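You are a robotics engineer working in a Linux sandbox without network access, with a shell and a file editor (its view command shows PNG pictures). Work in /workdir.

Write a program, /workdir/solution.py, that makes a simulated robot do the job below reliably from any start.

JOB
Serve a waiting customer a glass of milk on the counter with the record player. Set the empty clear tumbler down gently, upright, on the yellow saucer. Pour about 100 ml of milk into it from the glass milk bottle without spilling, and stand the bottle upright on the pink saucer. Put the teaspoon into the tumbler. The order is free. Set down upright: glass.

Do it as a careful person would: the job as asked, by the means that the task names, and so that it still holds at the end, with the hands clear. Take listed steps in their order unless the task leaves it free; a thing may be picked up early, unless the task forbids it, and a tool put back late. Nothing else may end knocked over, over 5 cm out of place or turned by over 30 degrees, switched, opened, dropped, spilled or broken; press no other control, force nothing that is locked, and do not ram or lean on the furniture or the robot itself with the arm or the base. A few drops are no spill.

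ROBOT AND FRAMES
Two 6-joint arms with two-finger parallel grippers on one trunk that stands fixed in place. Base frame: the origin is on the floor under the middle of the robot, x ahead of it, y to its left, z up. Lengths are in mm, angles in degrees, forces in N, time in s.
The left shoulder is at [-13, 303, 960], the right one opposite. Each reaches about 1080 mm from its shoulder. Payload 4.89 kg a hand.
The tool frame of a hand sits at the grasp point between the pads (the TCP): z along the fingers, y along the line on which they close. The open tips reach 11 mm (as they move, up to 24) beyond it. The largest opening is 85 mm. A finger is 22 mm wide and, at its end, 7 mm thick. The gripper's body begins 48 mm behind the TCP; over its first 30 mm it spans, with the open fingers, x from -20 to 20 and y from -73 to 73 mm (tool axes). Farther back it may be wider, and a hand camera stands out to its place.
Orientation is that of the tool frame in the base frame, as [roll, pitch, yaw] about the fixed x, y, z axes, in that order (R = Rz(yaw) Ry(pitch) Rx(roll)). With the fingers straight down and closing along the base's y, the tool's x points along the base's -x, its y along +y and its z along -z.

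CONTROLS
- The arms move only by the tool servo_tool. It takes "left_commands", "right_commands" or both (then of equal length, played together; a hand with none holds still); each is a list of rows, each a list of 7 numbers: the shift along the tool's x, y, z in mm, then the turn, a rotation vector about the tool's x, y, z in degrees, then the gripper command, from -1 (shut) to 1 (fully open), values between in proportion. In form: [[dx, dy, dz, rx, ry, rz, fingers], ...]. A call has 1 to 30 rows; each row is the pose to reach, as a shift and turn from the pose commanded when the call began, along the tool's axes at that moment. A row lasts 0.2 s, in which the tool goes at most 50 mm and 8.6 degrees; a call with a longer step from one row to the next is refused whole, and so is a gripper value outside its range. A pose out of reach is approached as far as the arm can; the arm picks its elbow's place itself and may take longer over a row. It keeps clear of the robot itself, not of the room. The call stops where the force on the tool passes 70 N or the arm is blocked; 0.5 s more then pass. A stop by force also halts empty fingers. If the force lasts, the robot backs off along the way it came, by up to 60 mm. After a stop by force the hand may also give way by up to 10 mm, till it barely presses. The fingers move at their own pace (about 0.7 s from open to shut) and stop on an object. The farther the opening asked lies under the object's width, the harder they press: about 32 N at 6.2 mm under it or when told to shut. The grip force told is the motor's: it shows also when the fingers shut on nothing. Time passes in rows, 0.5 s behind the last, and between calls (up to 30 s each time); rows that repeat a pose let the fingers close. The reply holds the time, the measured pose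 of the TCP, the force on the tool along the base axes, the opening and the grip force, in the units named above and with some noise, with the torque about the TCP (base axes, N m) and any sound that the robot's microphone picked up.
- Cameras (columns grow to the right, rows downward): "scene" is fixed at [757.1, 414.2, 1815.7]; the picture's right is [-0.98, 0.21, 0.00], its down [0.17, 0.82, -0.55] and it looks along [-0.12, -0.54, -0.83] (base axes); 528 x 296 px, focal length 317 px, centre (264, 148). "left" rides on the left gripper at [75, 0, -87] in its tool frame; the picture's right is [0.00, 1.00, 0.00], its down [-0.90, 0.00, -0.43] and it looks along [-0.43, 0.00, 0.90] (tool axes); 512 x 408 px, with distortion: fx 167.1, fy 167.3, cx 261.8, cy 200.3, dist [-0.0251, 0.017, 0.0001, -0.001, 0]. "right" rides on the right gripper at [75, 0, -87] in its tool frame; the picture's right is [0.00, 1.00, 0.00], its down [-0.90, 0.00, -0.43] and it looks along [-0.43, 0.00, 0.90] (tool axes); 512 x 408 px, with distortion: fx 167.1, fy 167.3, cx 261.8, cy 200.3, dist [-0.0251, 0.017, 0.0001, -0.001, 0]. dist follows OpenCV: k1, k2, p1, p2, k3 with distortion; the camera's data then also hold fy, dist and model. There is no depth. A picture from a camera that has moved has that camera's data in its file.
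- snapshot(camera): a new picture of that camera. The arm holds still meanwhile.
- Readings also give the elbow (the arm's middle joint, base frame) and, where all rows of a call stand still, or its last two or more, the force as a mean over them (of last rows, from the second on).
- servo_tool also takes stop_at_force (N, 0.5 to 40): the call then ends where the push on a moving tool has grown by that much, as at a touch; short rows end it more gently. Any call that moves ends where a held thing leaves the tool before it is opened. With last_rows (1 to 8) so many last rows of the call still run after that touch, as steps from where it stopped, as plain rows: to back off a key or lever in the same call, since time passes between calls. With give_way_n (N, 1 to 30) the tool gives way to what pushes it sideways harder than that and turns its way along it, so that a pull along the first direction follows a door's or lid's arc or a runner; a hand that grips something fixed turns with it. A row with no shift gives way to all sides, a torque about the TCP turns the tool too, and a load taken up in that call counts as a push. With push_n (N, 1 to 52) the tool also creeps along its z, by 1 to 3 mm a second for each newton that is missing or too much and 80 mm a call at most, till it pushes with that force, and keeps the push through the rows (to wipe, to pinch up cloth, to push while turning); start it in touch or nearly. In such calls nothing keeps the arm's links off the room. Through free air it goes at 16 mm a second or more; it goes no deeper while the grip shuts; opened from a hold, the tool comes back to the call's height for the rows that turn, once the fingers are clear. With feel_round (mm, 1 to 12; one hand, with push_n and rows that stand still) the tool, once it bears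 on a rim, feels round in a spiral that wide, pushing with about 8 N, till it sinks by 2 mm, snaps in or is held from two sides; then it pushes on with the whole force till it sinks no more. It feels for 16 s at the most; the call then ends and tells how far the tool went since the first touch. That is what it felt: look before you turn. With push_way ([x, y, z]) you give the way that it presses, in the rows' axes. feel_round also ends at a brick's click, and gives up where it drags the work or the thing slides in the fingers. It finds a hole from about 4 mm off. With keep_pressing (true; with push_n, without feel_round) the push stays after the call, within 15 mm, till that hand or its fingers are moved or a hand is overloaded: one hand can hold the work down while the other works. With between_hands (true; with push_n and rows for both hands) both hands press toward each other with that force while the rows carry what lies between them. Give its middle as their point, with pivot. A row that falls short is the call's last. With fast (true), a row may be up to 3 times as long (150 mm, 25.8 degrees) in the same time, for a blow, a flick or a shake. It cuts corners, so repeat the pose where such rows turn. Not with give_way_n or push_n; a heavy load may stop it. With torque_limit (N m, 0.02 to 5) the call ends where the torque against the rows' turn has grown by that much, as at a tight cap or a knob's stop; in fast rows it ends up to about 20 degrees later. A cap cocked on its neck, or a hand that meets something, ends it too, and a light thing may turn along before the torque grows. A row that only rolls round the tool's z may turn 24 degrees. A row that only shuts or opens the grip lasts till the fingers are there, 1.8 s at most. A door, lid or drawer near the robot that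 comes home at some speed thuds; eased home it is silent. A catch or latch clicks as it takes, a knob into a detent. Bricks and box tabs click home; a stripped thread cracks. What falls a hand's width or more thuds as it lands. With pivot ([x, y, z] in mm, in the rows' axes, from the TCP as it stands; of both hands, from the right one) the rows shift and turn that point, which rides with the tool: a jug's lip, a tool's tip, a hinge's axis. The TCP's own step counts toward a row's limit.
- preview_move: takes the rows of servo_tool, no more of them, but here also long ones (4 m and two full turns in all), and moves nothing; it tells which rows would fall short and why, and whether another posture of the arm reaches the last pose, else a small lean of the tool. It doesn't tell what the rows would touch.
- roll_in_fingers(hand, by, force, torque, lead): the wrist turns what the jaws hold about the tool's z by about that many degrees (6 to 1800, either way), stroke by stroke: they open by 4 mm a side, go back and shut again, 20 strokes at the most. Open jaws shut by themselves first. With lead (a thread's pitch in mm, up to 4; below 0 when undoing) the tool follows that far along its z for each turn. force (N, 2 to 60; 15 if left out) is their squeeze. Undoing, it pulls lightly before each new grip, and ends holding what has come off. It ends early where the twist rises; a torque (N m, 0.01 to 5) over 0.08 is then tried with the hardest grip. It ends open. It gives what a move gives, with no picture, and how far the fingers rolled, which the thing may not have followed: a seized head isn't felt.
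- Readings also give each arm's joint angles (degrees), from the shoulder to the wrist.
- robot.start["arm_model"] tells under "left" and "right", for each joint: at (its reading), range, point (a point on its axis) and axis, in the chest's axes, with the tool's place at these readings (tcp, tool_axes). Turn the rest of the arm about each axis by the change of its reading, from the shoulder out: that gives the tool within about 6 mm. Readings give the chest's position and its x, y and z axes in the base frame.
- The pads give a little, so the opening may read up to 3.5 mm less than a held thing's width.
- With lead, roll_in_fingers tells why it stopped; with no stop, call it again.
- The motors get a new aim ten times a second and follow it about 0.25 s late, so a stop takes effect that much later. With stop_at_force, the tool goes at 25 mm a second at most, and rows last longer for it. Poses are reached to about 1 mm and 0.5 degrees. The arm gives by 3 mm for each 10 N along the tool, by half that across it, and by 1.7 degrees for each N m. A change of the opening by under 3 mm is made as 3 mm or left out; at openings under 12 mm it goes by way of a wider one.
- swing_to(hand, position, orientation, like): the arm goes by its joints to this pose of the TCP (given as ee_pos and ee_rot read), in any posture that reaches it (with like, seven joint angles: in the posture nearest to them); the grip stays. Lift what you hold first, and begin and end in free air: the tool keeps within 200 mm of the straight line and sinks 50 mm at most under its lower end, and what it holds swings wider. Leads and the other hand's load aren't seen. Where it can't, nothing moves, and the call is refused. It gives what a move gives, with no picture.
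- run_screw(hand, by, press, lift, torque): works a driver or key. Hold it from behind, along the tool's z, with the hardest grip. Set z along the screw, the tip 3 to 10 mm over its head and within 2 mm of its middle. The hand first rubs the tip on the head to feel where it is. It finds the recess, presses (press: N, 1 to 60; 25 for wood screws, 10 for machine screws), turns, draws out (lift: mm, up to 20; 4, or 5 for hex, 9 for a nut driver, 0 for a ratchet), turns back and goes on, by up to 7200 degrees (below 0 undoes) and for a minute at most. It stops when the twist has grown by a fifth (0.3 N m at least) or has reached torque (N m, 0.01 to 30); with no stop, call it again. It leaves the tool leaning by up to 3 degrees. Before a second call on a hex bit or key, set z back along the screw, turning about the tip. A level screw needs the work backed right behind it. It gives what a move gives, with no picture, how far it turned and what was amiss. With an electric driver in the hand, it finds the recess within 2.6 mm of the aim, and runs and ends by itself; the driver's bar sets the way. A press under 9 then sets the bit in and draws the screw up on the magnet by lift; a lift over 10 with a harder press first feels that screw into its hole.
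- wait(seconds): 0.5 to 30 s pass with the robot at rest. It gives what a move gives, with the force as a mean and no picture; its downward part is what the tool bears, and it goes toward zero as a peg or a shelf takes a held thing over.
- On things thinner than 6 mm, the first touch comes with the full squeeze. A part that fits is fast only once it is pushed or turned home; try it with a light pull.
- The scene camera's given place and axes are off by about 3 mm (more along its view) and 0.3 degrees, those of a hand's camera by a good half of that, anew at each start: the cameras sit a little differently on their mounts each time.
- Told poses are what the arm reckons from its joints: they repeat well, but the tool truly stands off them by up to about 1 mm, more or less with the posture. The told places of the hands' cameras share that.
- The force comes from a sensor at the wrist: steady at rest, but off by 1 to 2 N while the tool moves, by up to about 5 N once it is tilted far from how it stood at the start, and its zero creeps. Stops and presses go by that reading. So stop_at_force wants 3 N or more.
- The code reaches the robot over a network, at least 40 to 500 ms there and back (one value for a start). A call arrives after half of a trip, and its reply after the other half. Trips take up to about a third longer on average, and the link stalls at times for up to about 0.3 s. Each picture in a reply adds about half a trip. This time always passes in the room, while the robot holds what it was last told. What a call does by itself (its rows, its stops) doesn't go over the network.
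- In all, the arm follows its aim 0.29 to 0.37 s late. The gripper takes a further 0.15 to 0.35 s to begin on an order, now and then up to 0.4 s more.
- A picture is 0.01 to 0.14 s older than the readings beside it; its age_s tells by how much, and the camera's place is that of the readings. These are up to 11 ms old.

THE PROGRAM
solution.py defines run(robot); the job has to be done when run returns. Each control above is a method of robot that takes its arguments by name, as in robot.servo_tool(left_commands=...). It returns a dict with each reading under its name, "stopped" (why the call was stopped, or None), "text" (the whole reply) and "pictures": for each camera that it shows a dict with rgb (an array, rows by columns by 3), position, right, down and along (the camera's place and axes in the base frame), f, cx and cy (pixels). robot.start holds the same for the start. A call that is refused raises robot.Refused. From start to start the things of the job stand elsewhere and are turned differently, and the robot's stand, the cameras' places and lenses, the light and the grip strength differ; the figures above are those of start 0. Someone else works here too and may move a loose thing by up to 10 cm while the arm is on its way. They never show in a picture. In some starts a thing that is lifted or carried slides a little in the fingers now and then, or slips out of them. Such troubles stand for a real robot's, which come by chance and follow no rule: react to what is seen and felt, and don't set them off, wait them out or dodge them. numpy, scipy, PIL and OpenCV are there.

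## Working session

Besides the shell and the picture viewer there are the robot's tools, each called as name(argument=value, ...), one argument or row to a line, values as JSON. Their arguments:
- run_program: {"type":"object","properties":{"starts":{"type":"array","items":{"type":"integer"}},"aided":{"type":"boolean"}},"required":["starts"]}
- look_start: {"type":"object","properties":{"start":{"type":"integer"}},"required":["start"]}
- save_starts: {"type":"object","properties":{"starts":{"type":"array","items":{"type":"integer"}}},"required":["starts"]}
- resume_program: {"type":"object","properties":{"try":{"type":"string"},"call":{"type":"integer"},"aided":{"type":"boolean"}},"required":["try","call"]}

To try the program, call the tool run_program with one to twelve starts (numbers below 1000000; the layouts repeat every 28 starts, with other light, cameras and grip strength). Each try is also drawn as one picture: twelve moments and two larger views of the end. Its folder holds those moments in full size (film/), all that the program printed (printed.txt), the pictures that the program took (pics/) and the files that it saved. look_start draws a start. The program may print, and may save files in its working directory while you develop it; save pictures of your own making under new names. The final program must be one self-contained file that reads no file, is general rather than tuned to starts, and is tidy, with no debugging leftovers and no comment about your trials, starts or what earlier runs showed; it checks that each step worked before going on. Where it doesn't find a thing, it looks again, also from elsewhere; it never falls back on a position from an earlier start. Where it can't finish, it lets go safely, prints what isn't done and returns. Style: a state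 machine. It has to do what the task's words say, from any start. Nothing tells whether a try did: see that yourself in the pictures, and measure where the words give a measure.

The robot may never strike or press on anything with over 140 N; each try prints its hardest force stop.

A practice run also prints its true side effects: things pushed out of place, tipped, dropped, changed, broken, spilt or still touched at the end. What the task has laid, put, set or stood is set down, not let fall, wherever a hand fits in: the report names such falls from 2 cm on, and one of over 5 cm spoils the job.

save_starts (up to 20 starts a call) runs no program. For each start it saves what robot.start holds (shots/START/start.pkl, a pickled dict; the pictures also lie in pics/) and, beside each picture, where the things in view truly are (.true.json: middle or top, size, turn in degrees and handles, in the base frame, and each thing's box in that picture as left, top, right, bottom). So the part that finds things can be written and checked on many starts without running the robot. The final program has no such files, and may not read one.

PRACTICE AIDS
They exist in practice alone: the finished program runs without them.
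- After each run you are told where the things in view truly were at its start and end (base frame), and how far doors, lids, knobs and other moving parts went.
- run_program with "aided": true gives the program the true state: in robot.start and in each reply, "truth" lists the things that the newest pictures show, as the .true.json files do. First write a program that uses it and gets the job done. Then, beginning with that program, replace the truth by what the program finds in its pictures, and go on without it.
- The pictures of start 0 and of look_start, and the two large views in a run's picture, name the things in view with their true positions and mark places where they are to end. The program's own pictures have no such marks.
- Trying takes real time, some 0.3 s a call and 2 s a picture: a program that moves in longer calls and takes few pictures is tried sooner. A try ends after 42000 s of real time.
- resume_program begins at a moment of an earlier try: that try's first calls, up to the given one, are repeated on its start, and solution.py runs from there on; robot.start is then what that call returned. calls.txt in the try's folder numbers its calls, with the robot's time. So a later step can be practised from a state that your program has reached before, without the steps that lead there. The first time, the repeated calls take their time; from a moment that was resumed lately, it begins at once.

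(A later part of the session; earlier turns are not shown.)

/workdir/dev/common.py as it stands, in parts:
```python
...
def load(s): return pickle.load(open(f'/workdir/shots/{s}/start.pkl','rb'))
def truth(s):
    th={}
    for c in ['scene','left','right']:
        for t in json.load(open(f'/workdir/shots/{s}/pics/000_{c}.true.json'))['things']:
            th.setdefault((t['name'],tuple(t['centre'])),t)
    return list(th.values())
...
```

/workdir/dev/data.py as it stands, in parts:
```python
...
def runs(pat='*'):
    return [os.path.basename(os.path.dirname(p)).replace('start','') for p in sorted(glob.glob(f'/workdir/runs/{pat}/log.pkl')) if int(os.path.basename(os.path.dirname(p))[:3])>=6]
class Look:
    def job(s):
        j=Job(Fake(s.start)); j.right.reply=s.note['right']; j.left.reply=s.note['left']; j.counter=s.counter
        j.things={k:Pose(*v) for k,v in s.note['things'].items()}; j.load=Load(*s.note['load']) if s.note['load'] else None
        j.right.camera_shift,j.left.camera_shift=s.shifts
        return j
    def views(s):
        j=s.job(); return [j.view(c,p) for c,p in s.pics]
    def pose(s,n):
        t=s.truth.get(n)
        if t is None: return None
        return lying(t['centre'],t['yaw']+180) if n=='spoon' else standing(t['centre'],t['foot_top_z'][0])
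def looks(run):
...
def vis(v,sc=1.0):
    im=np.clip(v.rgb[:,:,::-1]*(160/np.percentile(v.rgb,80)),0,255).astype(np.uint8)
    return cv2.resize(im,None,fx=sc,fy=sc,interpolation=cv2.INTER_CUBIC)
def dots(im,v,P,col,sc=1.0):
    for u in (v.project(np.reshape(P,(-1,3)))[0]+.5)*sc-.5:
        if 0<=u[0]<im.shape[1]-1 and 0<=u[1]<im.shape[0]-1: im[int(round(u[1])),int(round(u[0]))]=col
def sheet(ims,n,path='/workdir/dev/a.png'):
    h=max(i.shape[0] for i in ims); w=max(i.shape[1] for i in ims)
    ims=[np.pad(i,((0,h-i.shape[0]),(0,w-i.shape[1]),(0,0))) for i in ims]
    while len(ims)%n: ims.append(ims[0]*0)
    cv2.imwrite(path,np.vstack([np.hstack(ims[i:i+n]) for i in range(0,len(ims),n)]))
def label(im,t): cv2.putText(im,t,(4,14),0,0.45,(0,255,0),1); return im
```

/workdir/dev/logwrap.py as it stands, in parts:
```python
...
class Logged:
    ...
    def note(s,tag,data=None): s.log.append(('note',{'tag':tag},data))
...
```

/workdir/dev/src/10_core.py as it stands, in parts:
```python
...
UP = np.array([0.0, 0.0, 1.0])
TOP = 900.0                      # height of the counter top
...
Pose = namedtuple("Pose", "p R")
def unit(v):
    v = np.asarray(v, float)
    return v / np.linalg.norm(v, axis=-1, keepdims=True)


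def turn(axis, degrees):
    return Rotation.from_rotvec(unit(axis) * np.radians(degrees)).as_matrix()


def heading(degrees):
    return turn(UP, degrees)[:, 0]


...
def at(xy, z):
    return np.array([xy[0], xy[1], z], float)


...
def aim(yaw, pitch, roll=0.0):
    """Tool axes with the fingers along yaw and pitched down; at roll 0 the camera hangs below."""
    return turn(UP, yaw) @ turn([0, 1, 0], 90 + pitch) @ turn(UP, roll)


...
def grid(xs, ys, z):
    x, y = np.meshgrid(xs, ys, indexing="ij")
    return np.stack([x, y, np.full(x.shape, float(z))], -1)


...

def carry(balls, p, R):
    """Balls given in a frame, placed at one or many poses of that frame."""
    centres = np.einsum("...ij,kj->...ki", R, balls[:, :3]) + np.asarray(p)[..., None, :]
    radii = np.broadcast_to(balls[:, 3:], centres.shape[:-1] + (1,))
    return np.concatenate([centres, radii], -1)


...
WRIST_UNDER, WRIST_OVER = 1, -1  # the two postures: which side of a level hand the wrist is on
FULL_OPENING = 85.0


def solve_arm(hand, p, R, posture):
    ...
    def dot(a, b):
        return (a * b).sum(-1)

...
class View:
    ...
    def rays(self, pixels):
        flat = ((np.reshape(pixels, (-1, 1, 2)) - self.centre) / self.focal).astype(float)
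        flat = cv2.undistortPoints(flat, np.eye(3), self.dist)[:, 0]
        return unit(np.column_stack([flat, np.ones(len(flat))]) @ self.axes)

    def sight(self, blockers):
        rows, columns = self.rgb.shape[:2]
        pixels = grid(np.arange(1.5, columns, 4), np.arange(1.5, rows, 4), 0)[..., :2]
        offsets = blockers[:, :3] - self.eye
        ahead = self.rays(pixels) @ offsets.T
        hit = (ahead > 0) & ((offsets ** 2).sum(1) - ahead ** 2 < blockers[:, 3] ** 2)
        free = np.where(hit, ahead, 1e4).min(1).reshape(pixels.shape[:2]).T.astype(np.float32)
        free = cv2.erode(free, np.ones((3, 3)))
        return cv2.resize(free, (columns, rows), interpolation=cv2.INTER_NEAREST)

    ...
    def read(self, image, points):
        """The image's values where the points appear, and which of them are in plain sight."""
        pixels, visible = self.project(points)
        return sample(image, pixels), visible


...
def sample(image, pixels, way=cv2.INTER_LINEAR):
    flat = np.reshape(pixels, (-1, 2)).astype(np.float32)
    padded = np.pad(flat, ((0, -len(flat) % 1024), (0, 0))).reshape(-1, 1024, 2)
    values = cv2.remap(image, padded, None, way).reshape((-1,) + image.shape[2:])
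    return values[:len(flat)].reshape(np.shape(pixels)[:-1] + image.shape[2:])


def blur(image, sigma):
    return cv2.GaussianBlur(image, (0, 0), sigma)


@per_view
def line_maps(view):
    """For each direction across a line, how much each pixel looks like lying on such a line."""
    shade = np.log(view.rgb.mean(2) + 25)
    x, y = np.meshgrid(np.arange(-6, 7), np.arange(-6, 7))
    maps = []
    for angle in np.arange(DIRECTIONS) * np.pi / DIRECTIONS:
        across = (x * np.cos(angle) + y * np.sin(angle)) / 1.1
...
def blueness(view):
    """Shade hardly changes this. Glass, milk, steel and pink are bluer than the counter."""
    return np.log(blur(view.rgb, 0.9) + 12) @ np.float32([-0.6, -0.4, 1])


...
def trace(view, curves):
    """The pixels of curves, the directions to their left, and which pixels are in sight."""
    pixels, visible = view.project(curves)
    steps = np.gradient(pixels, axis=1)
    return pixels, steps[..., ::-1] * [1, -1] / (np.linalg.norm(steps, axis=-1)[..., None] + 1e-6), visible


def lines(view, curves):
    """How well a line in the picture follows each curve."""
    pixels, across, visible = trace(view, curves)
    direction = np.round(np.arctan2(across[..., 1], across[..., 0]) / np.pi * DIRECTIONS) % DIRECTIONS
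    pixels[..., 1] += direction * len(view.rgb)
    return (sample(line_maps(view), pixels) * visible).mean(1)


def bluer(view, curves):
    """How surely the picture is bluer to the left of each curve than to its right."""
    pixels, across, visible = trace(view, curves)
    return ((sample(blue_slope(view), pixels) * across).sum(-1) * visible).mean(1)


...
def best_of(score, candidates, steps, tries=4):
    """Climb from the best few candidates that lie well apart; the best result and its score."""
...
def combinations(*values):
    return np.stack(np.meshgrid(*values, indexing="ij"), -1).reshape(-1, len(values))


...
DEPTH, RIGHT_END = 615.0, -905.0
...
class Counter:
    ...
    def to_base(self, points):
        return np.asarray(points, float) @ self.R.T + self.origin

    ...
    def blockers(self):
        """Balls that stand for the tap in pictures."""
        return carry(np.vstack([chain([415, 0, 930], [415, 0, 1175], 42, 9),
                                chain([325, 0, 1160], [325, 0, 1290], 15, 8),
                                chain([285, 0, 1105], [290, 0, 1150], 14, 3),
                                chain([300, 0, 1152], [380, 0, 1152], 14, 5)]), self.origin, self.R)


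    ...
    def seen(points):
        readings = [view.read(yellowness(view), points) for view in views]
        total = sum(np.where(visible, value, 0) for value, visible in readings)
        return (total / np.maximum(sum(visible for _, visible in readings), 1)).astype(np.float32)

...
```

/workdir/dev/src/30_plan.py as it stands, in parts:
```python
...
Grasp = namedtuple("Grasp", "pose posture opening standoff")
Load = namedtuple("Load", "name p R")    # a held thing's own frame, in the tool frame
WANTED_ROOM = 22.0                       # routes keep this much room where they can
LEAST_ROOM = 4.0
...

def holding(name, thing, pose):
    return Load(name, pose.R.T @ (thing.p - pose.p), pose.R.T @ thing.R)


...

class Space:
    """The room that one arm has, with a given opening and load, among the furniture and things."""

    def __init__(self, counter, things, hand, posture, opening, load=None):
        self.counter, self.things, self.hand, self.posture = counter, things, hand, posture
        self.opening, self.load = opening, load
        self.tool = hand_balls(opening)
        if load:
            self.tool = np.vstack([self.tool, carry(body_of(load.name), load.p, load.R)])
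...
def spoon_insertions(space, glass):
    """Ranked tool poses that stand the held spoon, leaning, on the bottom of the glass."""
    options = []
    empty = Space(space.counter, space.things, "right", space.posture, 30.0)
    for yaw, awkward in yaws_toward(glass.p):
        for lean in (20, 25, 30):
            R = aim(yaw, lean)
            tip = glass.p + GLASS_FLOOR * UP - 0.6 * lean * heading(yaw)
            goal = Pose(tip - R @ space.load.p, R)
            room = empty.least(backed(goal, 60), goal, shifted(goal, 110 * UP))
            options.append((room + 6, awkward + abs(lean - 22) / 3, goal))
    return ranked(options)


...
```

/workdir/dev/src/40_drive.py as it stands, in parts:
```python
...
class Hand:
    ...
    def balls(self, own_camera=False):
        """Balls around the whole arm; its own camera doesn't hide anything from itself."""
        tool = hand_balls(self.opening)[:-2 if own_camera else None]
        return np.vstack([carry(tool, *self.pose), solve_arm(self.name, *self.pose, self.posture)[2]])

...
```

View /workdir/dev/a.png

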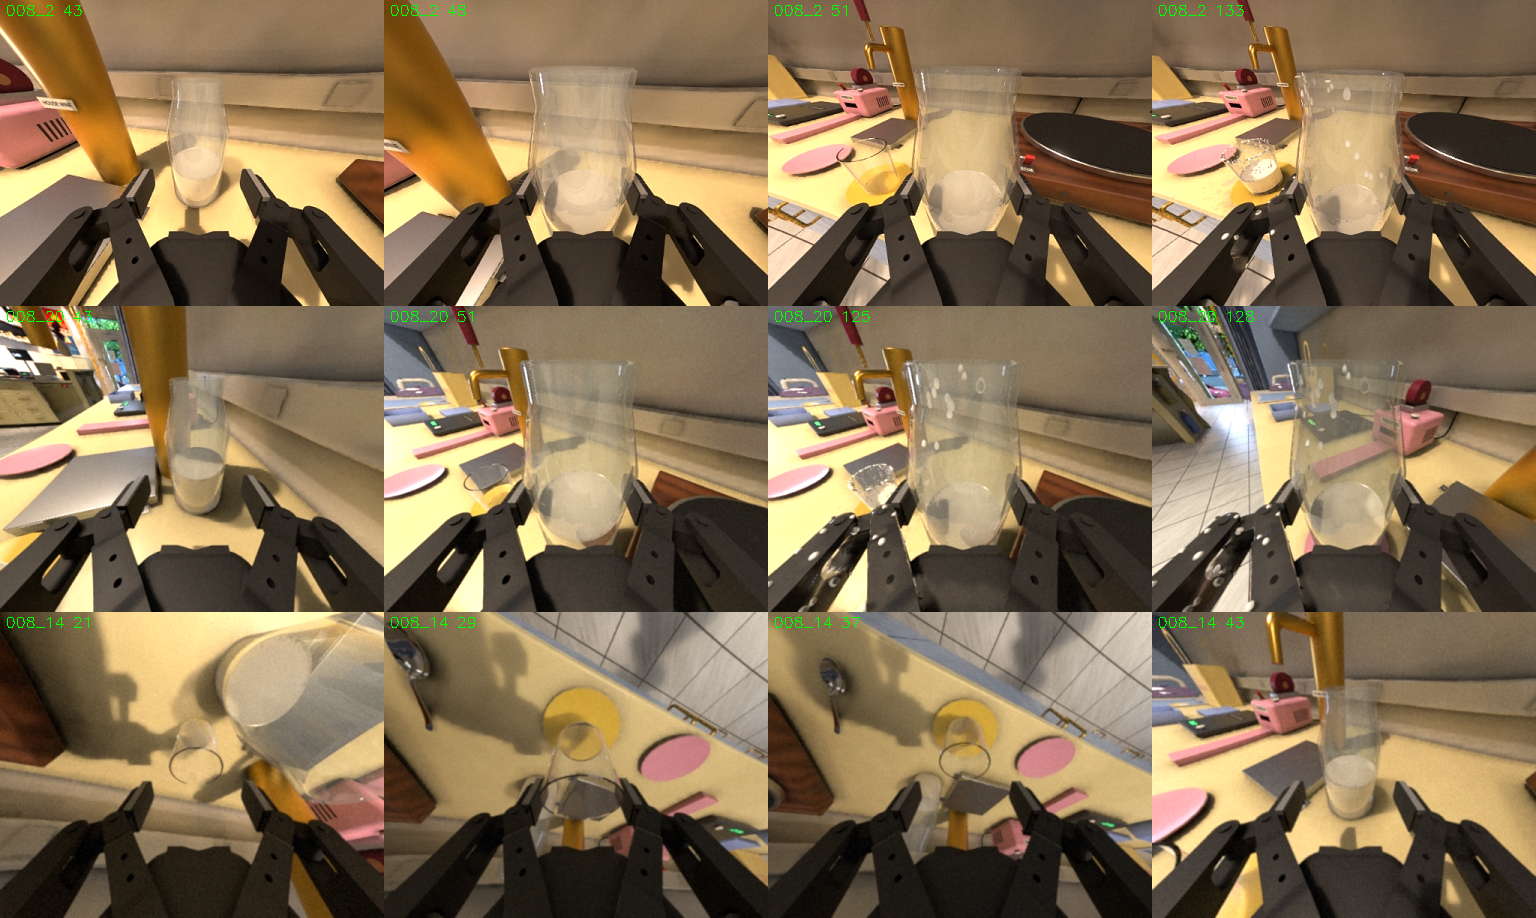

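```bash
cd /workdir/dev; export OMP_NUM_THREADS=1 OPENBLAS_NUM_THREADS=1
python - <<'E'
import re
p='src/10_core.py'; s=open(p).read()
s=s.replace('''def carry(balls, p, R):''','''def free_lengths(eye, rays, balls):
    """How far each ray from a point runs before it passes through a ball."""
    offsets = balls[:, :3] - eye
    ahead = rays @ offsets.T
    hit = (ahead > 0) & ((offsets ** 2).sum(1) - ahead ** 2 < balls[:, 3] ** 2)
    return np.where(hit, ahead, 1e4).min(1)


def carry(balls, p, R):''')
s=s.replace('''        offsets = blockers[:, :3] - self.eye
        ahead = self.rays(pixels) @ offsets.T
        hit = (ahead > 0) & ((offsets ** 2).sum(1) - ahead ** 2 < blockers[:, 3] ** 2)
        free = np.where(hit, ahead, 1e4).min(1).reshape(pixels.shape[:2]).T.astype(np.float32)
        free = cv2.erode(free, np.ones((3, 3)))
''','''        free = free_lengths(self.eye, self.rays(pixels), blockers).reshape(pixels.shape[:2])
        free = cv2.erode(free.T.astype(np.float32), np.ones((3, 3)))
''')
s=s.replace('''@per_view
def blue_slope(view):
    """The way in which the picture grows bluer, at about unit length on a clear edge."""
    slope = np.dstack(np.gradient(blueness(view))[::-1])
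    size = np.linalg.norm(slope, axis=-1)
    return slope / (size + 0.004 + blur(size, 2.5))[..., None]
''','''def slope_of(image):
    """The way in which an image's values grow, at about unit length on a clear edge."""
    slope = np.dstack(np.gradient(image)[::-1])
    size = np.linalg.norm(slope, axis=-1)
    return slope / (size + 0.004 + blur(size, 2.5))[..., None]


@per_view
def blue_slope(view):
    return slope_of(blueness(view))


@per_view
def milk_slope(view):
    """Milk is both bluer and brighter than what shows through the glass around it."""
    smooth = blur(cv2.medianBlur(view.rgb, 5), 0.8)
    return (slope_of(np.log(smooth + 12) @ np.float32([-0.5, 0, 1])) + blue_slope(view)) / 2
''')
s=s.replace('''FULL_OPENING = 85.0
''','''FULL_OPENING = 85.0
CAMERA, CAMERA_AXIS = np.array([75.0, 0.0, -87.0]), unit([-0.43, 0.0, 0.9])     # in the tool frame
''')
open(p,'w').write(s)
E
cat > src/15_things.py <<'E'


# ---------------------------------------------------------------- the things

# A thing is a Pose. Standing things have their origin under their axis; the spoon has it
# at the tip of the bowl, with z along the handle.
GLASS_HEIGHT, BOTTLE_HEIGHT, SPOON_LENGTH = 90.5, 176.0, 140.0
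PROFILES = {"glass": [(0, 30.8), (GLASS_HEIGHT, 35.8)],              # (height, outer radius)
            "bottle": [(0, 40.0), (119.5, 40.0), (160, 27.2), (BOTTLE_HEIGHT, 27.2)]}
FLOORS = {"glass": 6.0, "bottle": 5.0}
WALLS = {"glass": 2.0, "bottle": 2.5}
SAUCERS = ("yellow saucer", "pink saucer")
SAUCER_WELL, SAUCER_RADIUS, SAUCER_HEIGHT = 35.0, 60.0, 14.0
PROFILES.update(dict.fromkeys(SAUCERS, [(0, SAUCER_WELL), (SAUCER_HEIGHT, SAUCER_RADIUS)]))
SEATS = {"glass": 5.0, "bottle": 7.0}    # how high a foot stands in a saucer
HOLDBACK_ML = 25.0                       # milk flows only while it stands a little over the lip

Load = namedtuple("Load", "name p R")    # a held thing's own frame, in the tool frame


def radius_of(name, heights):
    return np.interp(heights, *zip(*PROFILES[name]))


def standing(foot, axis=UP):
    return Pose(np.array(foot, float), tipping(UP, axis))


def lying(middle, yaw):
    """A spoon on the counter, its handle pointing along yaw."""
    return Pose(at(middle, TOP + 6) - SPOON_LENGTH / 2 * heading(yaw), aim(yaw, 0))


def resting(name, places, things):
    """Feet and axes of a round thing at some places; partly on a saucer's rim, it leans."""
    feet, axes = np.column_stack([places, np.full(len(places), TOP)]), np.tile(UP, (len(places), 1))
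    for saucer in (things[other] for other in SAUCERS if other in things and name not in SAUCERS):
        radius, seat, rim = radius_of(name, 0), SEATS[name], SAUCER_HEIGHT
        offsets = (feet - saucer.p) * [1, 1, 0] + 1e-6
        distances = np.linalg.norm(offsets, axis=1)
        knots = [5, *(SAUCER_RADIUS + np.array([-radius, -1, 1, radius - 2, radius]))]
        feet[:, 2] += np.interp(distances, knots, [seat, (seat + rim) / 2, rim, rim, rim / 2, 0])
        leans = np.interp(distances, knots, [0, (seat - rim) / 2, seat - rim, rim, rim / 2, 0]) / radius
        axes += leans[:, None] * unit(offsets)
    return feet, unit(axes)


def holding(name, thing, pose):
    return Load(name, pose.R.T @ (thing.p - pose.p), pose.R.T @ thing.R)


def centred(load):
    """The load as it sits once the shutting fingers have drawn its axis between them."""
    axis = unit(load.R[:, 2] * [1, 0, 1])
    reach = -load.p @ load.R[:, 2]
    return Load(load.name, (load.p + reach * load.R[:, 2]) * [1, 0, 1] - reach * axis,
                tipping(load.R[:, 2], axis) @ load.R)


def slid(load, moves):
    """Places and axes of a load after moves: along its axis, out of the jaws, and round the pads."""
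    outward = np.cross(load.R[:, 2], [0, 1, 0])
    turns = Rotation.from_rotvec(np.radians(moves[:, 2:]) * [0, 1, 0])
    places = load.p - moves[:, :1] * load.R[:, 2] + moves[:, 1:2] * outward * np.sign(outward[2])
    return turns.apply(places), turns.as_matrix() @ load.R


def tool_for(load, thing):
    """The tool pose that puts the held thing at a given pose."""
    R = thing.R @ load.R.T
    return Pose(thing.p - R @ load.p, R)


def thing_at(load, pose):
    return Pose(pose.p + pose.R @ load.p, pose.R @ load.R)


def ml_up_to(name, levels):
    radii = radius_of(name, (levels + FLOORS[name]) / 2) - WALLS[name]
    return np.pi * radii ** 2 * (levels - FLOORS[name]) / 1000


def level_of(name, ml):
    levels = np.arange(FLOORS[name], PROFILES[name][1][0])
    return np.interp(ml, ml_up_to(name, levels), levels)


def kept_at(tilt):
    """How many ml stay in the bottle when it is tipped by so many degrees."""
    heights = np.arange(FLOORS["bottle"] + 0.5, BOTTLE_HEIGHT)
    radii = radius_of("bottle", heights) - WALLS["bottle"]
    surface = np.clip((radii[-1] - (BOTTLE_HEIGHT - heights) / np.tan(np.radians(tilt))) / radii, -1, 1)
    areas = (np.arccos(surface) - surface * np.sqrt(1 - surface ** 2)) * radii ** 2
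    return areas.sum() / 1000 + HOLDBACK_ML


def tilt_keeping(ml):
    tilts = np.arange(99.0, 40, -1)
    return float(np.interp(ml, [kept_at(tilt) for tilt in tilts], tilts))
E
python - <<'E'
p='/workdir/dev/src/10_core.py'; s=open(p).read()
s=s.replace('''def heading(degrees):''','''def tipping(a, b):
    """The least turn that takes the unit vector a to b."""
    return turn(np.cross(a, b) + 1e-9, np.degrees(np.arccos(np.clip(np.dot(a, b), -1, 1))))


def heading(degrees):''')
open(p,'w').write(s)
p='/workdir/dev/src/30_plan.py'; s=open(p).read()
s=s.replace('''Load = namedtuple("Load", "name p R")    # a held thing's own frame, in the tool frame
''','')
a=s.index('def holding('); b=s.index('class Space:')
s=s[:a]+s[b:]
s=s.replace('GLASS_FLOOR','FLOORS["glass"]')
open(p,'w').write(s)
E
cat > src/20_see.py <<'E'


# ---------------------------------------------------------------- seeing round things

MOST_SHIFT = 160.0               # how far from its last place a thing is looked for
LEAST_SCORES = {"glass": 0.62, "bottle": 0.62, "yellow saucer": 0.6, "pink saucer": 0.6, "spoon": 0.45}
LEAST_HELD_SCORES = {"glass": 0.42, "bottle": 0.55, "spoon": 0.2}
LEAST_MILK_SCORE = 0.3


class Outline:
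    """The curves by which a round thing shows in a view, for many poses of it at once."""

    def __init__(self, name, view, feet, axes):
        self.name, self.feet = name, feet[:, None]
        self.axes = np.broadcast_to(axes, feet.shape)[:, None]
        offset = view.eye - self.feet
        self.eye_height = (offset * self.axes).sum(-1)
        level = offset - self.eye_height[..., None] * self.axes
        self.eye_distance = np.linalg.norm(level, axis=-1)
        self.frames = np.concatenate([unit(level), np.cross(self.axes, unit(level)), self.axes], 1)

    def points(self, angles, heights, inset=0.0):
        """Points on the wall; the angles count round the axis from the camera's side."""
        radii = radius_of(self.name, heights) - inset
        own = np.broadcast_arrays(radii * np.cos(angles), radii * np.sin(angles), heights)
        return self.feet + np.stack(own, -1) @ self.frames

    def grazing(self, heights):
        """The angles at which the wall is seen edge on."""
        slopes = radius_of(self.name, heights + 0.5) - radius_of(self.name, heights - 0.5)
        reach = radius_of(self.name, heights) + slopes * (self.eye_height - heights)
        return np.arccos(np.clip(reach / self.eye_distance, -0.95, 0.95))

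    def sides(self, low, high, count, inset=0.0):
        heights = np.linspace(low, high, count)
        return [self.points(sign * self.grazing(h), h, inset) for sign, h in ((1, heights), (-1, heights[::-1]))]

    def near_arc(self, height, count, inset=0.0):
        return self.points(self.grazing(height) * np.linspace(-0.9, 0.9, count), height, inset)

    def far_arc(self, height, count, inset=0.0):
        return self.points(np.pi + (np.pi - self.grazing(height)) * np.linspace(-0.9, 0.9, count),
                           height, inset)


def milk_edge(name, view, feet, axes, levels):
    """How surely the edge of the milk's surface shows in a glass or bottle at each pose or level."""
    levels = np.reshape(levels, (-1, 1))
    shape = Outline(name, view, feet + levels * (axes - UP), UP)
    pixels, across, visible = trace(view, shape.points(np.linspace(-3.05, 3.05, 32), levels, WALLS[name]))
    edge = (sample(milk_slope(view), pixels) * across).sum(-1) * visible
    return edge.sum(1) / np.maximum(visible.sum(1), 20)


def milk_in(name, view, thing):
    """The ml of milk that are seen in the glass or the bottle; None if no surface is seen."""
    levels = np.arange(FLOORS[name] + 2, 0.7 * PROFILES[name][-1][0], 0.25)
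    scores = milk_edge(name, view, thing.p, thing.R[:, 2], levels)
    return float(ml_up_to(name, levels[scores.argmax()])) if scores.max() > LEAST_MILK_SCORE else None


def likeness(name, view, feet, axes, milk=0.0):
    """How much the view looks like having a round thing at each pose: about 1 if so, 0 if not."""
    shape = Outline(name, view, feet, axes)
    if name in SAUCERS:
        rim = shape.points(np.linspace(-3, 3, 24), SAUCER_HEIGHT)
        return bluer(view, rim) * (1.8 if name == "pink saucer" else -1.8)
    if name == "glass":
        curves = [*shape.sides(8, 84, 7), shape.near_arc(GLASS_HEIGHT, 11, 1), shape.far_arc(GLASS_HEIGHT, 11, 1),
                  shape.near_arc(0, 7), shape.far_arc(FLOORS[name], 7, 2)]
        score = np.array([1.3, 1.3, 1.5, 1.5, 1, 1]) @ [lines(view, curve) for curve in curves]
        return score + 1.2 * milk_edge(name, view, feet, axes, level_of(name, milk)) if milk else score
    curves = [*shape.sides(5, 114, 8), *shape.sides(124, 172, 6), shape.far_arc(BOTTLE_HEIGHT, 8),
              shape.near_arc(0, 8)]
    return sum(0.3 * bluer(view, curve) + 0.6 * lines(view, curve) for curve in curves)


def search_area(counter, near, step, reach=MOST_SHIFT):
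    """Points on the counter top: about a place where a thing was, or wherever things may stand."""
    if near is None:
        return counter.to_base(grid(np.arange(-20, DEPTH, step), np.arange(-720, 230, step), TOP))
    offsets = np.arange(-reach, reach + 1, step)
    return at(near, 0) + grid(offsets, offsets, TOP) @ counter.R.T


def find_round(name, views, counter, things, near=None, milk=0.0):
    """A saucer, the glass or the bottle on the counter: its pose, and how sure that is.

    Where it was is preferred to another place that looks only a little more like it.
    """
    def score(places):
        feet, axes = resting(name, places, things)
        return sum(likeness(name, view, feet, axes, milk) for view in views) / np.sqrt(len(views))

    step = 4.0 if name in SAUCERS else 3.0 if near is None else 2.0
    places = search_area(counter, near, step).reshape(-1, 3)
    places = places[counter.bare(places, 20), :2]
    for other in {"glass", "bottle"} & set(things) - {name} if name not in SAUCERS else ():
        places = places[np.linalg.norm(places - things[other].p[:2], axis=1) > 60]
    place, sureness = best_of(score, places, [step / 2] * 2)
    if near is not None:
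        close_by = best_of(score, search_area(counter, near, 1, 8).reshape(-1, 3)[:, :2], [0.5] * 2, 1)
        if close_by[1] > max(sureness - 0.25, LEAST_SCORES[name]):
            place, sureness = close_by
    feet, axes = resting(name, place[None], things)
    return standing(feet[0], axes[0]), sureness


# ---------------------------------------------------------------- seeing the spoon

def spoon_shape(lengthwise, crosswise):
    """Which points, counted from the tip of the bowl, belong to the spoon."""
    bowl = ((lengthwise - 22.5) / 22.5) ** 2 + (crosswise / 14) ** 2 < 1
    handle = (lengthwise > 40) & (lengthwise < SPOON_LENGTH) & (np.abs(crosswise) < 1 + lengthwise / 40)
    return bowl, handle


def spoon_template(yaw, step):
    """Weights that favour a spoon, with its handle along yaw, and bare counter all round it."""
    offsets = np.arange(-84, 85, step)
    points = grid(offsets, offsets, 0) @ turn(UP, yaw)
    weights = 0
    for part in spoon_shape(points[..., 0] + SPOON_LENGTH / 2, points[..., 1]):
        inside = blur(part.astype(np.float32), 1.2 / step)
        around = np.clip(4 * blur(part.astype(np.float32), 5 / step), 0, 1) * (1 - inside)
        weights = weights + (inside / inside.sum() - around / around.sum())
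    return weights.astype(np.float32)


def find_spoon(views, counter, near=None):
    """The spoon lying on the counter: its pose, and how sure that is."""
    step = 2.0
    points = search_area(counter, near, step, MOST_SHIFT + SPOON_LENGTH / 4) + 6 * UP
    bare = counter.bare(points, 3)
    total, count = np.zeros((2,) + bare.shape, np.float32)
    for view in views:
        blue, visible = view.read(blueness(view), points)
        if (visible & bare).sum() > 500:
            levels = np.clip((blue - np.median(blue[visible & bare])) * 200 + 100, 0, 255).astype(np.uint8)
            levels[~(visible & bare)] = 100
            above = levels.astype(np.float32) - cv2.medianBlur(levels, 31)
            weight = (visible & bare) / ((points - view.eye) ** 2).sum(-1)
            total, count = total + weight * np.clip(above / 30, -0.3, 1), count + weight
    steel = (total / (count + 1e-9)).astype(np.float32)
    best = (-np.inf,)
    for yaw in np.arange(0, 360, 3.0):
        fit = cv2.filter2D(steel, -1, spoon_template(yaw, step), borderType=cv2.BORDER_CONSTANT)
        best = max(best, (fit.max(), fit.argmax(), yaw))
    return lying(points.reshape(-1, 3)[best[1]], counter.yaw + best[2]), best[0]


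# ---------------------------------------------------------------- seeing what the hand holds

def held_likeness(name, view, places, turns):
    """How much the hand camera's view looks like having the held thing at each pose."""
    if name == "spoon":
        angles = np.linspace(-2.7, 2.7, 24)
        bowl = np.stack([0 * angles, 14 * np.sin(angles), 22.5 - 22.5 * np.cos(angles)], -1)
        rim = places[:, None] + bowl @ turns.transpose(0, 2, 1)
        return 2 * lines(view, rim) + 0.3 * np.abs(bluer(view, rim))
    shape = Outline(name, view, places, turns[:, :, 2])
    if name == "glass":
        curves = [*shape.sides(5, 80, 12), shape.near_arc(91, 15, 1.3), shape.far_arc(91, 15, 1.5),
                  shape.far_arc(FLOORS[name], 11, 1.7), shape.near_arc(2.7, 11)]
        return sum(lines(view, curve) for curve in curves) + 0.15 * bluer(view, shape.near_arc(0, 11))
    shoulder, neck = shape.sides(122, 158, 12), shape.sides(161, 174, 6)
    lip = [shape.near_arc(BOTTLE_HEIGHT, 15, 0.5), shape.far_arc(BOTTLE_HEIGHT, 15, 1)]
    parts = [(0.6, shape.sides(95, 117, 6)), (1.2, shoulder), (1.0, neck), (1.0, lip),
             (0.3, shape.sides(122, 158, 12, 3.5)), (0.5, shape.sides(161, 174, 6, 3.3))]
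    return (sum(weight * lines(view, curve) for weight, curves in parts for curve in curves)
            + 0.1 * sum(bluer(view, curve) for curve in shoulder + neck)
            + 0.4 * np.maximum(-bluer(view, lip[0]), bluer(view, lip[1])))


def find_slide(load, view, pose):
    """How the load has moved in the fingers (see slid), and how sure that is."""
    def score(moves):
        places, turns = slid(load, moves)
        doubt = np.log1p((moves / [3, 2.5, 3]) ** 2) @ [0.015, 0.06, 0.04]
        return held_likeness(load.name, view, pose.p + places @ pose.R.T, pose.R @ turns) - doubt

    if load.name == "spoon":
        moves = combinations(np.arange(-15, 25, 1.5), [0], np.arange(-70, 12, 1.5))
    else:
        moves = combinations(np.arange(-6, 50, 1.5), np.arange(-12, 17, 2), np.arange(-15, 15.1, 1.5))
    return best_of(score, moves, [0.75, 1, 0.75], 6)
E
cat > t_held.py <<'E'
from data import *
np.set_printoptions(precision=1,suppress=True,linewidth=200)
for run in (sys.argv[1:] or runs()[1:]):
    ls=looks(run); base=None
    for k,l in enumerate(ls):
        j=l.job()
        if not j.load: base=None; continue
        nm=j.load.name
        if base is None or base.name!=nm: base=centred(j.load)
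        v=l.views()[0]; P=j.right.pose; t=time.time(); m,s=find_slide(base,v,P); t=time.time()-t
        p,R=slid(base,m[None]); ld=Load(nm,p[0],R[0])
        th=thing_at(ld,P); h={'glass':45,'bottle':87.5,'spoon':70}[nm]; tr=l.truth[nm]
        ex=''
        if nm=='bottle' and l.state[0]=='pour':
            ex='ml %s true-pose %s'%(np.round(milk_in('bottle',v,th) or 0),np.round(milk_in('bottle',v,standing(np.array(tr['centre'])-87.5*UP)) or 0))
        if nm!='glass' or np.abs(m).max()>2.5: print(run.ljust(7),'%3d'%l.i,l.state[0][:8].ljust(8),nm.ljust(6),'m',m,'err',P.R.T@(th.p+h*th.R[:,2]-tr['centre']),'tilt %.1f/%s'%(np.degrees(np.arccos(th.R[2,2])),tr['tilt']),'s %.2f  %.1fs'%(s,t),ex,flush=True)
E
(python t_held.py 007_0 007_1 007_2 008_14 008_2 > h1.txt &  python t_held.py 008_20 008_22 008_3 008_4 008_5 > h2.txt; wait); cat h1.txt h2.txt
```

```text
007_0    49 pour     bottle m [-0.8 -0.2  0. ] err [ 0.9 -0.1 -0.1] tilt 0.2/0 s 1.56  0.7s ml 253.0 true-pose 255.0
007_0   116 pour     bottle m [-0.6 -0.8 -0.3] err [ 0.4  0.3 -0.7] tilt 0.5/0 s 1.42  0.7s ml 193.0 true-pose 195.0
007_0   133 pour     bottle m [-0.6  0.   0.3] err [0.8 0.  0.3] tilt 0.4/0 s 1.35  0.8s ml 142.0 true-pose 151.0
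007_0   136 put_on   bottle m [-0.7  0.2 -0.4] err [0.7 0.5 0.9] tilt 0.5/0 s 1.30  0.7s 
007_0   161 take_spo spoon  m [-2.3 -0.8  2.8] err [-1.8 -0.2 -0.6] tilt 92.8/3 s 0.23  0.3s 
007_0   166 place_sp spoon  m [-1.5 -0.8  2.8] err [ 0.1  0.1 -0.5] tilt 22.4/69 s 0.19  0.3s 
007_0   171 place_sp spoon  m [-15.3   0.2  -1.1] err [-24.9  -4.9  -4.8] tilt 18.9/128 s 0.06  0.3s 
007_1    31 put_on   glass  m [27.2 -1.5  0.3] err [-0.7  2.4  3.6] tilt 0.2/2 s 0.54  0.5s 
007_1    53 pour     bottle m [ 0.2  0.5 -0.3] err [ 0.3 -0.1  0.1] tilt 0.2/0 s 1.67  0.8s ml 320.0 true-pose 321.0
007_1   108 pour     bottle m [1.6 0.4 0.6] err [-0.6 -0.4  0.2] tilt 0.8/0 s 1.68  0.7s ml 272.0 true-pose 273.0
007_1   125 pour     bottle m [1.4 0.9 0.7] err [-0.6 -0.5  0.2] tilt 0.9/1 s 1.67  0.7s ml 224.0 true-pose 224.0
007_1   128 put_on   bottle m [0.9 1.1 0.2] err [-0.5 -1.2  1.6] tilt 0.4/0 s 1.31  0.7s 
007_2    49 pour     bottle m [ 9.9 -3.4  2.9] err [-0.1  0.4 -1.8] tilt 3.0/4 s 1.11  0.7s ml 274.0 true-pose 276.0
007_2   112 pour     bottle m [10.3 -2.6  4.2] err [-0.4 -0.3 -0. ] tilt 4.1/3 s 1.06  0.7s ml 210.0 true-pose 216.0
007_2   129 pour     bottle m [10.4 -2.1  3.9] err [-0.5  0.2  0.4] tilt 4.0/4 s 1.01  0.7s ml 162.0 true-pose 177.0
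007_2   132 put_on   bottle m [20.4  9.8  9.2] err [ 1.2  0.2 15.6] tilt 9.3/5 s 0.81  0.7s 
008_14   26 grasp_an glass  m [13.8  1.2 -1.3] err [ 0.5  0.3 -0.6] tilt 1.3/1 s 0.62  0.4s 
008_14   29 put_on   glass  m [14.  1. -1.] err [0.7 0.1 0. ] tilt 1.0/0 s 0.76  0.5s 
008_14   48 grasp_an bottle m [-0.1  0.5 -0.1] err [ 0.5 -0.  -0.2] tilt 0.1/0 s 1.02  0.7s 
008_14   51 pour     bottle m [1.6 1.2 0.2] err [ 1.  -0.1  1.6] tilt 0.4/0 s 1.17  0.7s ml 294.0 true-pose 298.0
008_14   54 tip      bottle m [2.2 0.6 0.6] err [0.  0.4 0.9] tilt 53.7/54 s 1.09  0.7s 
008_14  106 pour     bottle m [1.7 1.4 0.8] err [0.7 0.2 1.3] tilt 1.0/0 s 0.95  0.7s ml 258.0 true-pose 271.0
008_14  109 tip      bottle m [ 1.2 -1.1 -0.4] err [ 0.8  0.1 -1.7] tilt 76.2/76 s 1.11  0.7s 
008_14  125 pour     bottle m [1.6 0.8 0.2] err [0.8 0.2 0.2] tilt 0.3/0 s 1.08  0.7s ml 219.0 true-pose 223.0
008_14  128 put_on   bottle m [2.  1.8 0.7] err [0.1 0.1 1.1] tilt 0.5/0 s 0.87  0.7s 
008_14  150 grasp_an spoon  m [ 0.8 -0.5  1.5] err [ 1.4  0.6 -0.8] tilt 91.5/0 s 0.30  0.3s 
008_14  154 place_sp spoon  m [ 0.9 -0.2  0.2] err [ 1.  -0.2  1. ] tilt 20.3/70 s 0.31  0.3s 
008_14  158 place_sp spoon  m [ 0.4  0.  -0.1] err [ 1.   4.7 -4.2] tilt 20.0/81 s 0.15  0.3s 
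008_2    48 grasp_an bottle m [-0.8  0.1 -1.1] err [1.  0.5 0. ] tilt 1.2/0 s 1.45  0.7s 
008_2    51 pour     bottle m [-0.7 -1.2 -0.8] err [ 0.3  0.6 -1.8] tilt 0.6/0 s 1.45  0.7s ml 273.0 true-pose 272.0
008_2    54 tip      bottle m [ 1.5 -1.1  0.5] err [-0.   1.   0.1] tilt 53.8/54 s 1.35  0.7s 
008_2   114 pour     bottle m [ 2.1 -1.6  0.7] err [1.  0.3 0.3] tilt 0.6/0 s 1.27  0.7s ml 210.0 true-pose 222.0
008_2   117 tip      bottle m [ 2.6 -2.8 -0.7] err [-0.5  0.3 -1. ] tilt 79.0/79 s 1.16  0.7s 
008_2   133 pour     bottle m [ 2.6 -1.2  0.9] err [0.6 0.7 0.9] tilt 1.1/1 s 1.40  0.7s ml 169.0 true-pose 184.0
008_2   136 put_on   bottle m [ 1.  -2.6 -0.5] err [ 1.3 -0.1 -0.9] tilt 0.6/0 s 1.05  0.6s 
008_2   141 put_on   bottle m [ 2.  -0.6  0.9] err [0.3 0.2 1.5] tilt 0.8/0 s 1.19  0.7s 
008_2   163 grasp_an spoon  m [-2.9  0.2  4.4] err [-1.   0.3 -2.3] tilt 94.4/0 s 0.29  0.3s 
008_2   167 place_sp spoon  m [ 1.4  0.2 -1.7] err [ 2.3 -0.4  2.5] tilt 18.4/69 s 0.22  0.3s 
008_2   172 place_sp spoon  m [ 1.1 -0.2  5.8] err [ 5.8  0.4 -7.7] tilt 25.9/95 s 0.10  0.3s 
008_20   48 grasp_an bottle m [ 0.4 -0.1 -1.9] err [-0.8 -0.7 -0.7] tilt 1.9/0 s 1.10  0.7s 
008_20   51 pour     bottle m [0.8 2.5 0.9] err [-0.2 -0.6  1.5] tilt 1.1/0 s 1.24  0.7s ml 305.0 true-pose 311.0
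008_20   54 tip      bottle m [ 0.8 -0.4 -0.8] err [-0.1  0.1 -2. ] tilt 53.7/53 s 1.36  0.7s 
008_20  106 pour     bottle m [1.  1.2 0.8] err [-0.5 -0.3  0.7] tilt 1.0/0 s 1.17  0.7s ml 264.0 true-pose 265.0
008_20  109 tip      bottle m [ 0.5 -0.2 -0.9] err [-0.1 -0.6 -1.6] tilt 76.7/76 s 1.27  0.7s 
008_20  125 pour     bottle m [ 0.3  0.1 -0.5] err [-0.  -0.1 -0.8] tilt 0.5/0 s 1.12  0.7s ml 235.0 true-pose 228.0
008_20  128 put_on   bottle m [ 0.7 -0.2 -1.6] err [-1.2 -1.  -2. ] tilt 2.0/0 s 1.04  0.7s 
008_20  150 grasp_an spoon  m [-1.  -0.4  1.4] err [-1.  -0.1 -0.4] tilt 91.3/1 s 0.27  0.3s 
008_20  154 place_sp spoon  m [-1.  -0.2  2.3] err [-0.4  0.1 -1.5] tilt 22.1/70 s 0.30  0.3s 
008_20  158 place_sp spoon  m [-2.  -0.2  0.6] err [-1.3  0.   2.5] tilt 20.3/67 s 0.14  0.3s 
008_22   34 put_on   glass  m [-0.8 -1.2  3.6] err [-1.4 -0.3  1.3] tilt 3.8/4 s 0.77  0.5s 
008_22   53 grasp_an bottle m [0.3 1.5 0.8] err [ 0.2 -0.5  1.1] tilt 0.8/0 s 1.32  0.7s 
008_22   56 pour     bottle m [0.8 1.4 1.3] err [-0.9  0.2  1.7] tilt 1.5/0 s 1.28  0.7s ml 307.0 true-pose 311.0
008_22   59 tip      bottle m [46.5 -7.5  1.4] err [ -1.9  -6.  -11.1] tilt 53.3/42 s 0.36  0.7s 
008_3    48 grasp_an bottle m [-0.8  0.1  0.4] err [0.5 0.1 0.2] tilt 0.4/0 s 1.85  0.7s 
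008_3    51 pour     bottle m [-0.8 -0.4  0.3] err [ 0.5 -0.1  0.1] tilt 0.5/1 s 1.55  0.7s ml 262.0 true-pose 265.0
008_3    54 tip      bottle m [-0.6  0.   0.8] err [ 0.  -0.1  0. ] tilt 53.9/54 s 1.66  0.7s 
008_3   114 pour     bottle m [-0.6 -0.8  0.1] err [ 0.2 -0.4 -0.6] tilt 0.2/0 s 1.38  0.7s ml 222.0 true-pose 219.0
008_3   117 tip      bottle m [-0.8 -0.4  0.9] err [ 0.7  0.7 -0. ] tilt 79.0/79 s 1.27  0.7s 
008_3   133 pour     bottle m [-0.8  0.   0.5] err [0.3 0.4 0.1] tilt 0.6/0 s 1.44  0.7s ml 168.0 true-pose 171.0
008_3   136 put_on   bottle m [-0.8 -0.2  0.5] err [ 0.3 -0.5 -0.1] tilt 0.6/1 s 1.56  0.7s 
008_3   158 grasp_an spoon  m [-0.5 -0.4  2.2] err [-0.   0.5 -1.6] tilt 92.2/0 s 0.33  0.3s 
008_3   162 place_sp spoon  m [-0.8 -1.   2.3] err [-1.   0.1 -2. ] tilt 22.7/70 s 0.31  0.3s 
008_3   166 place_sp spoon  m [-1.7 -0.2  0.8] err [-1.6 -0.7  2.8] tilt 20.7/67 s 0.16  0.3s 
008_4    48 grasp_an bottle m [-0.4  0.  -0.3] err [ 0.5  0.7 -0.6] tilt 0.3/0 s 1.78  0.7s 
008_4    51 pour     bottle m [-0.5 -0.1 -0.7] err [-0.1  0.1 -0.4] tilt 0.6/0 s 1.63  0.7s ml 303.0 true-pose 299.0
008_4    54 tip      bottle m [ 0.1 -0.6  0.3] err [-1.   0.4 -1.5] tilt 53.9/54 s 1.94  0.7s 
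008_4   106 pour     bottle m [ 0.9 -0.1 -1.4] err [ 0.4  0.1 -0.3] tilt 1.5/0 s 1.28  0.7s ml 274.0 true-pose 272.0
008_4   109 tip      bottle m [ 1.3 -1.4 -1.2] err [-0.2 -0.2 -1.6] tilt 76.2/76 s 1.47  0.7s 
008_4   125 pour     bottle m [ 1.   0.  -0.8] err [0.7 0.  0.4] tilt 0.7/1 s 1.25  0.7s ml 229.0 true-pose 232.0
008_4   128 put_on   bottle m [ 0.8  0.9 -0.1] err [0.3 0.9 0.3] tilt 0.1/0 s 1.16  0.7s 
008_5    48 grasp_an bottle m [ 0.8 -0.8  0.2] err [0.2 0.3 0.2] tilt 0.2/0 s 1.23  0.7s 
```

```bash
cd /workdir/dev; export OMP_NUM_THREADS=1 OPENBLAS_NUM_THREADS=1
cat > t18.py <<'E'
from data import *
np.set_printoptions(precision=1,suppress=True,linewidth=200)
ims=[[],[]]
for run in ['007_0','008_14','008_2','008_20','008_3']:
    ls=[l for l in looks(run) if l.note['load'] and l.note['load'][0]=='spoon']
    for k in (0,1):
        l=ls[k]; v=l.views()[0]; j=l.job(); th=thing_at(centred(j.load),j.right.pose); a=np.linspace(0,6.28,40)
        im=vis(v,2.5); dots(im,v,th.p+np.c_[0*a,14*np.sin(a),22.5-22.5*np.cos(a)]@th.R.T,(0,0,255),2.5)
        z=np.arange(45,140,3.)
        for s in (-1,1): dots(im,v,th.p+np.c_[0*z,s*(1+z/40),z]@th.R.T,(0,255,0),2.5)
        ims[k].append(label(im[30:650,500:810].copy(),run))
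    print(j.load.p,j.load.R)
sheet(ims[0]+ims[1],5)
E
python t18.py
```

```text
[123.2  -0.9  20.4] [[-0.  0. -1.]
 [-0.  1.  0.]
 [ 1.  0. -0.]]
[114.   -0.6  18.5] [[-0.  0. -1.]
 [-0.  1.  0.]
 [ 1.  0.  0.]]
[113.7  -0.3  18.1] [[-0.  0. -1.]
 [ 0.  1.  0.]
 [ 1. -0. -0.]]
[114.1   0.4  18.7] [[-0. -0. -1.]
 [ 0.  1. -0.]
 [ 1. -0. -0.]]
[114.2  -0.9  18.4] [[-0.  0. -1.]
 [-0.  1.  0.]
 [ 1.  0.  0.]]
```

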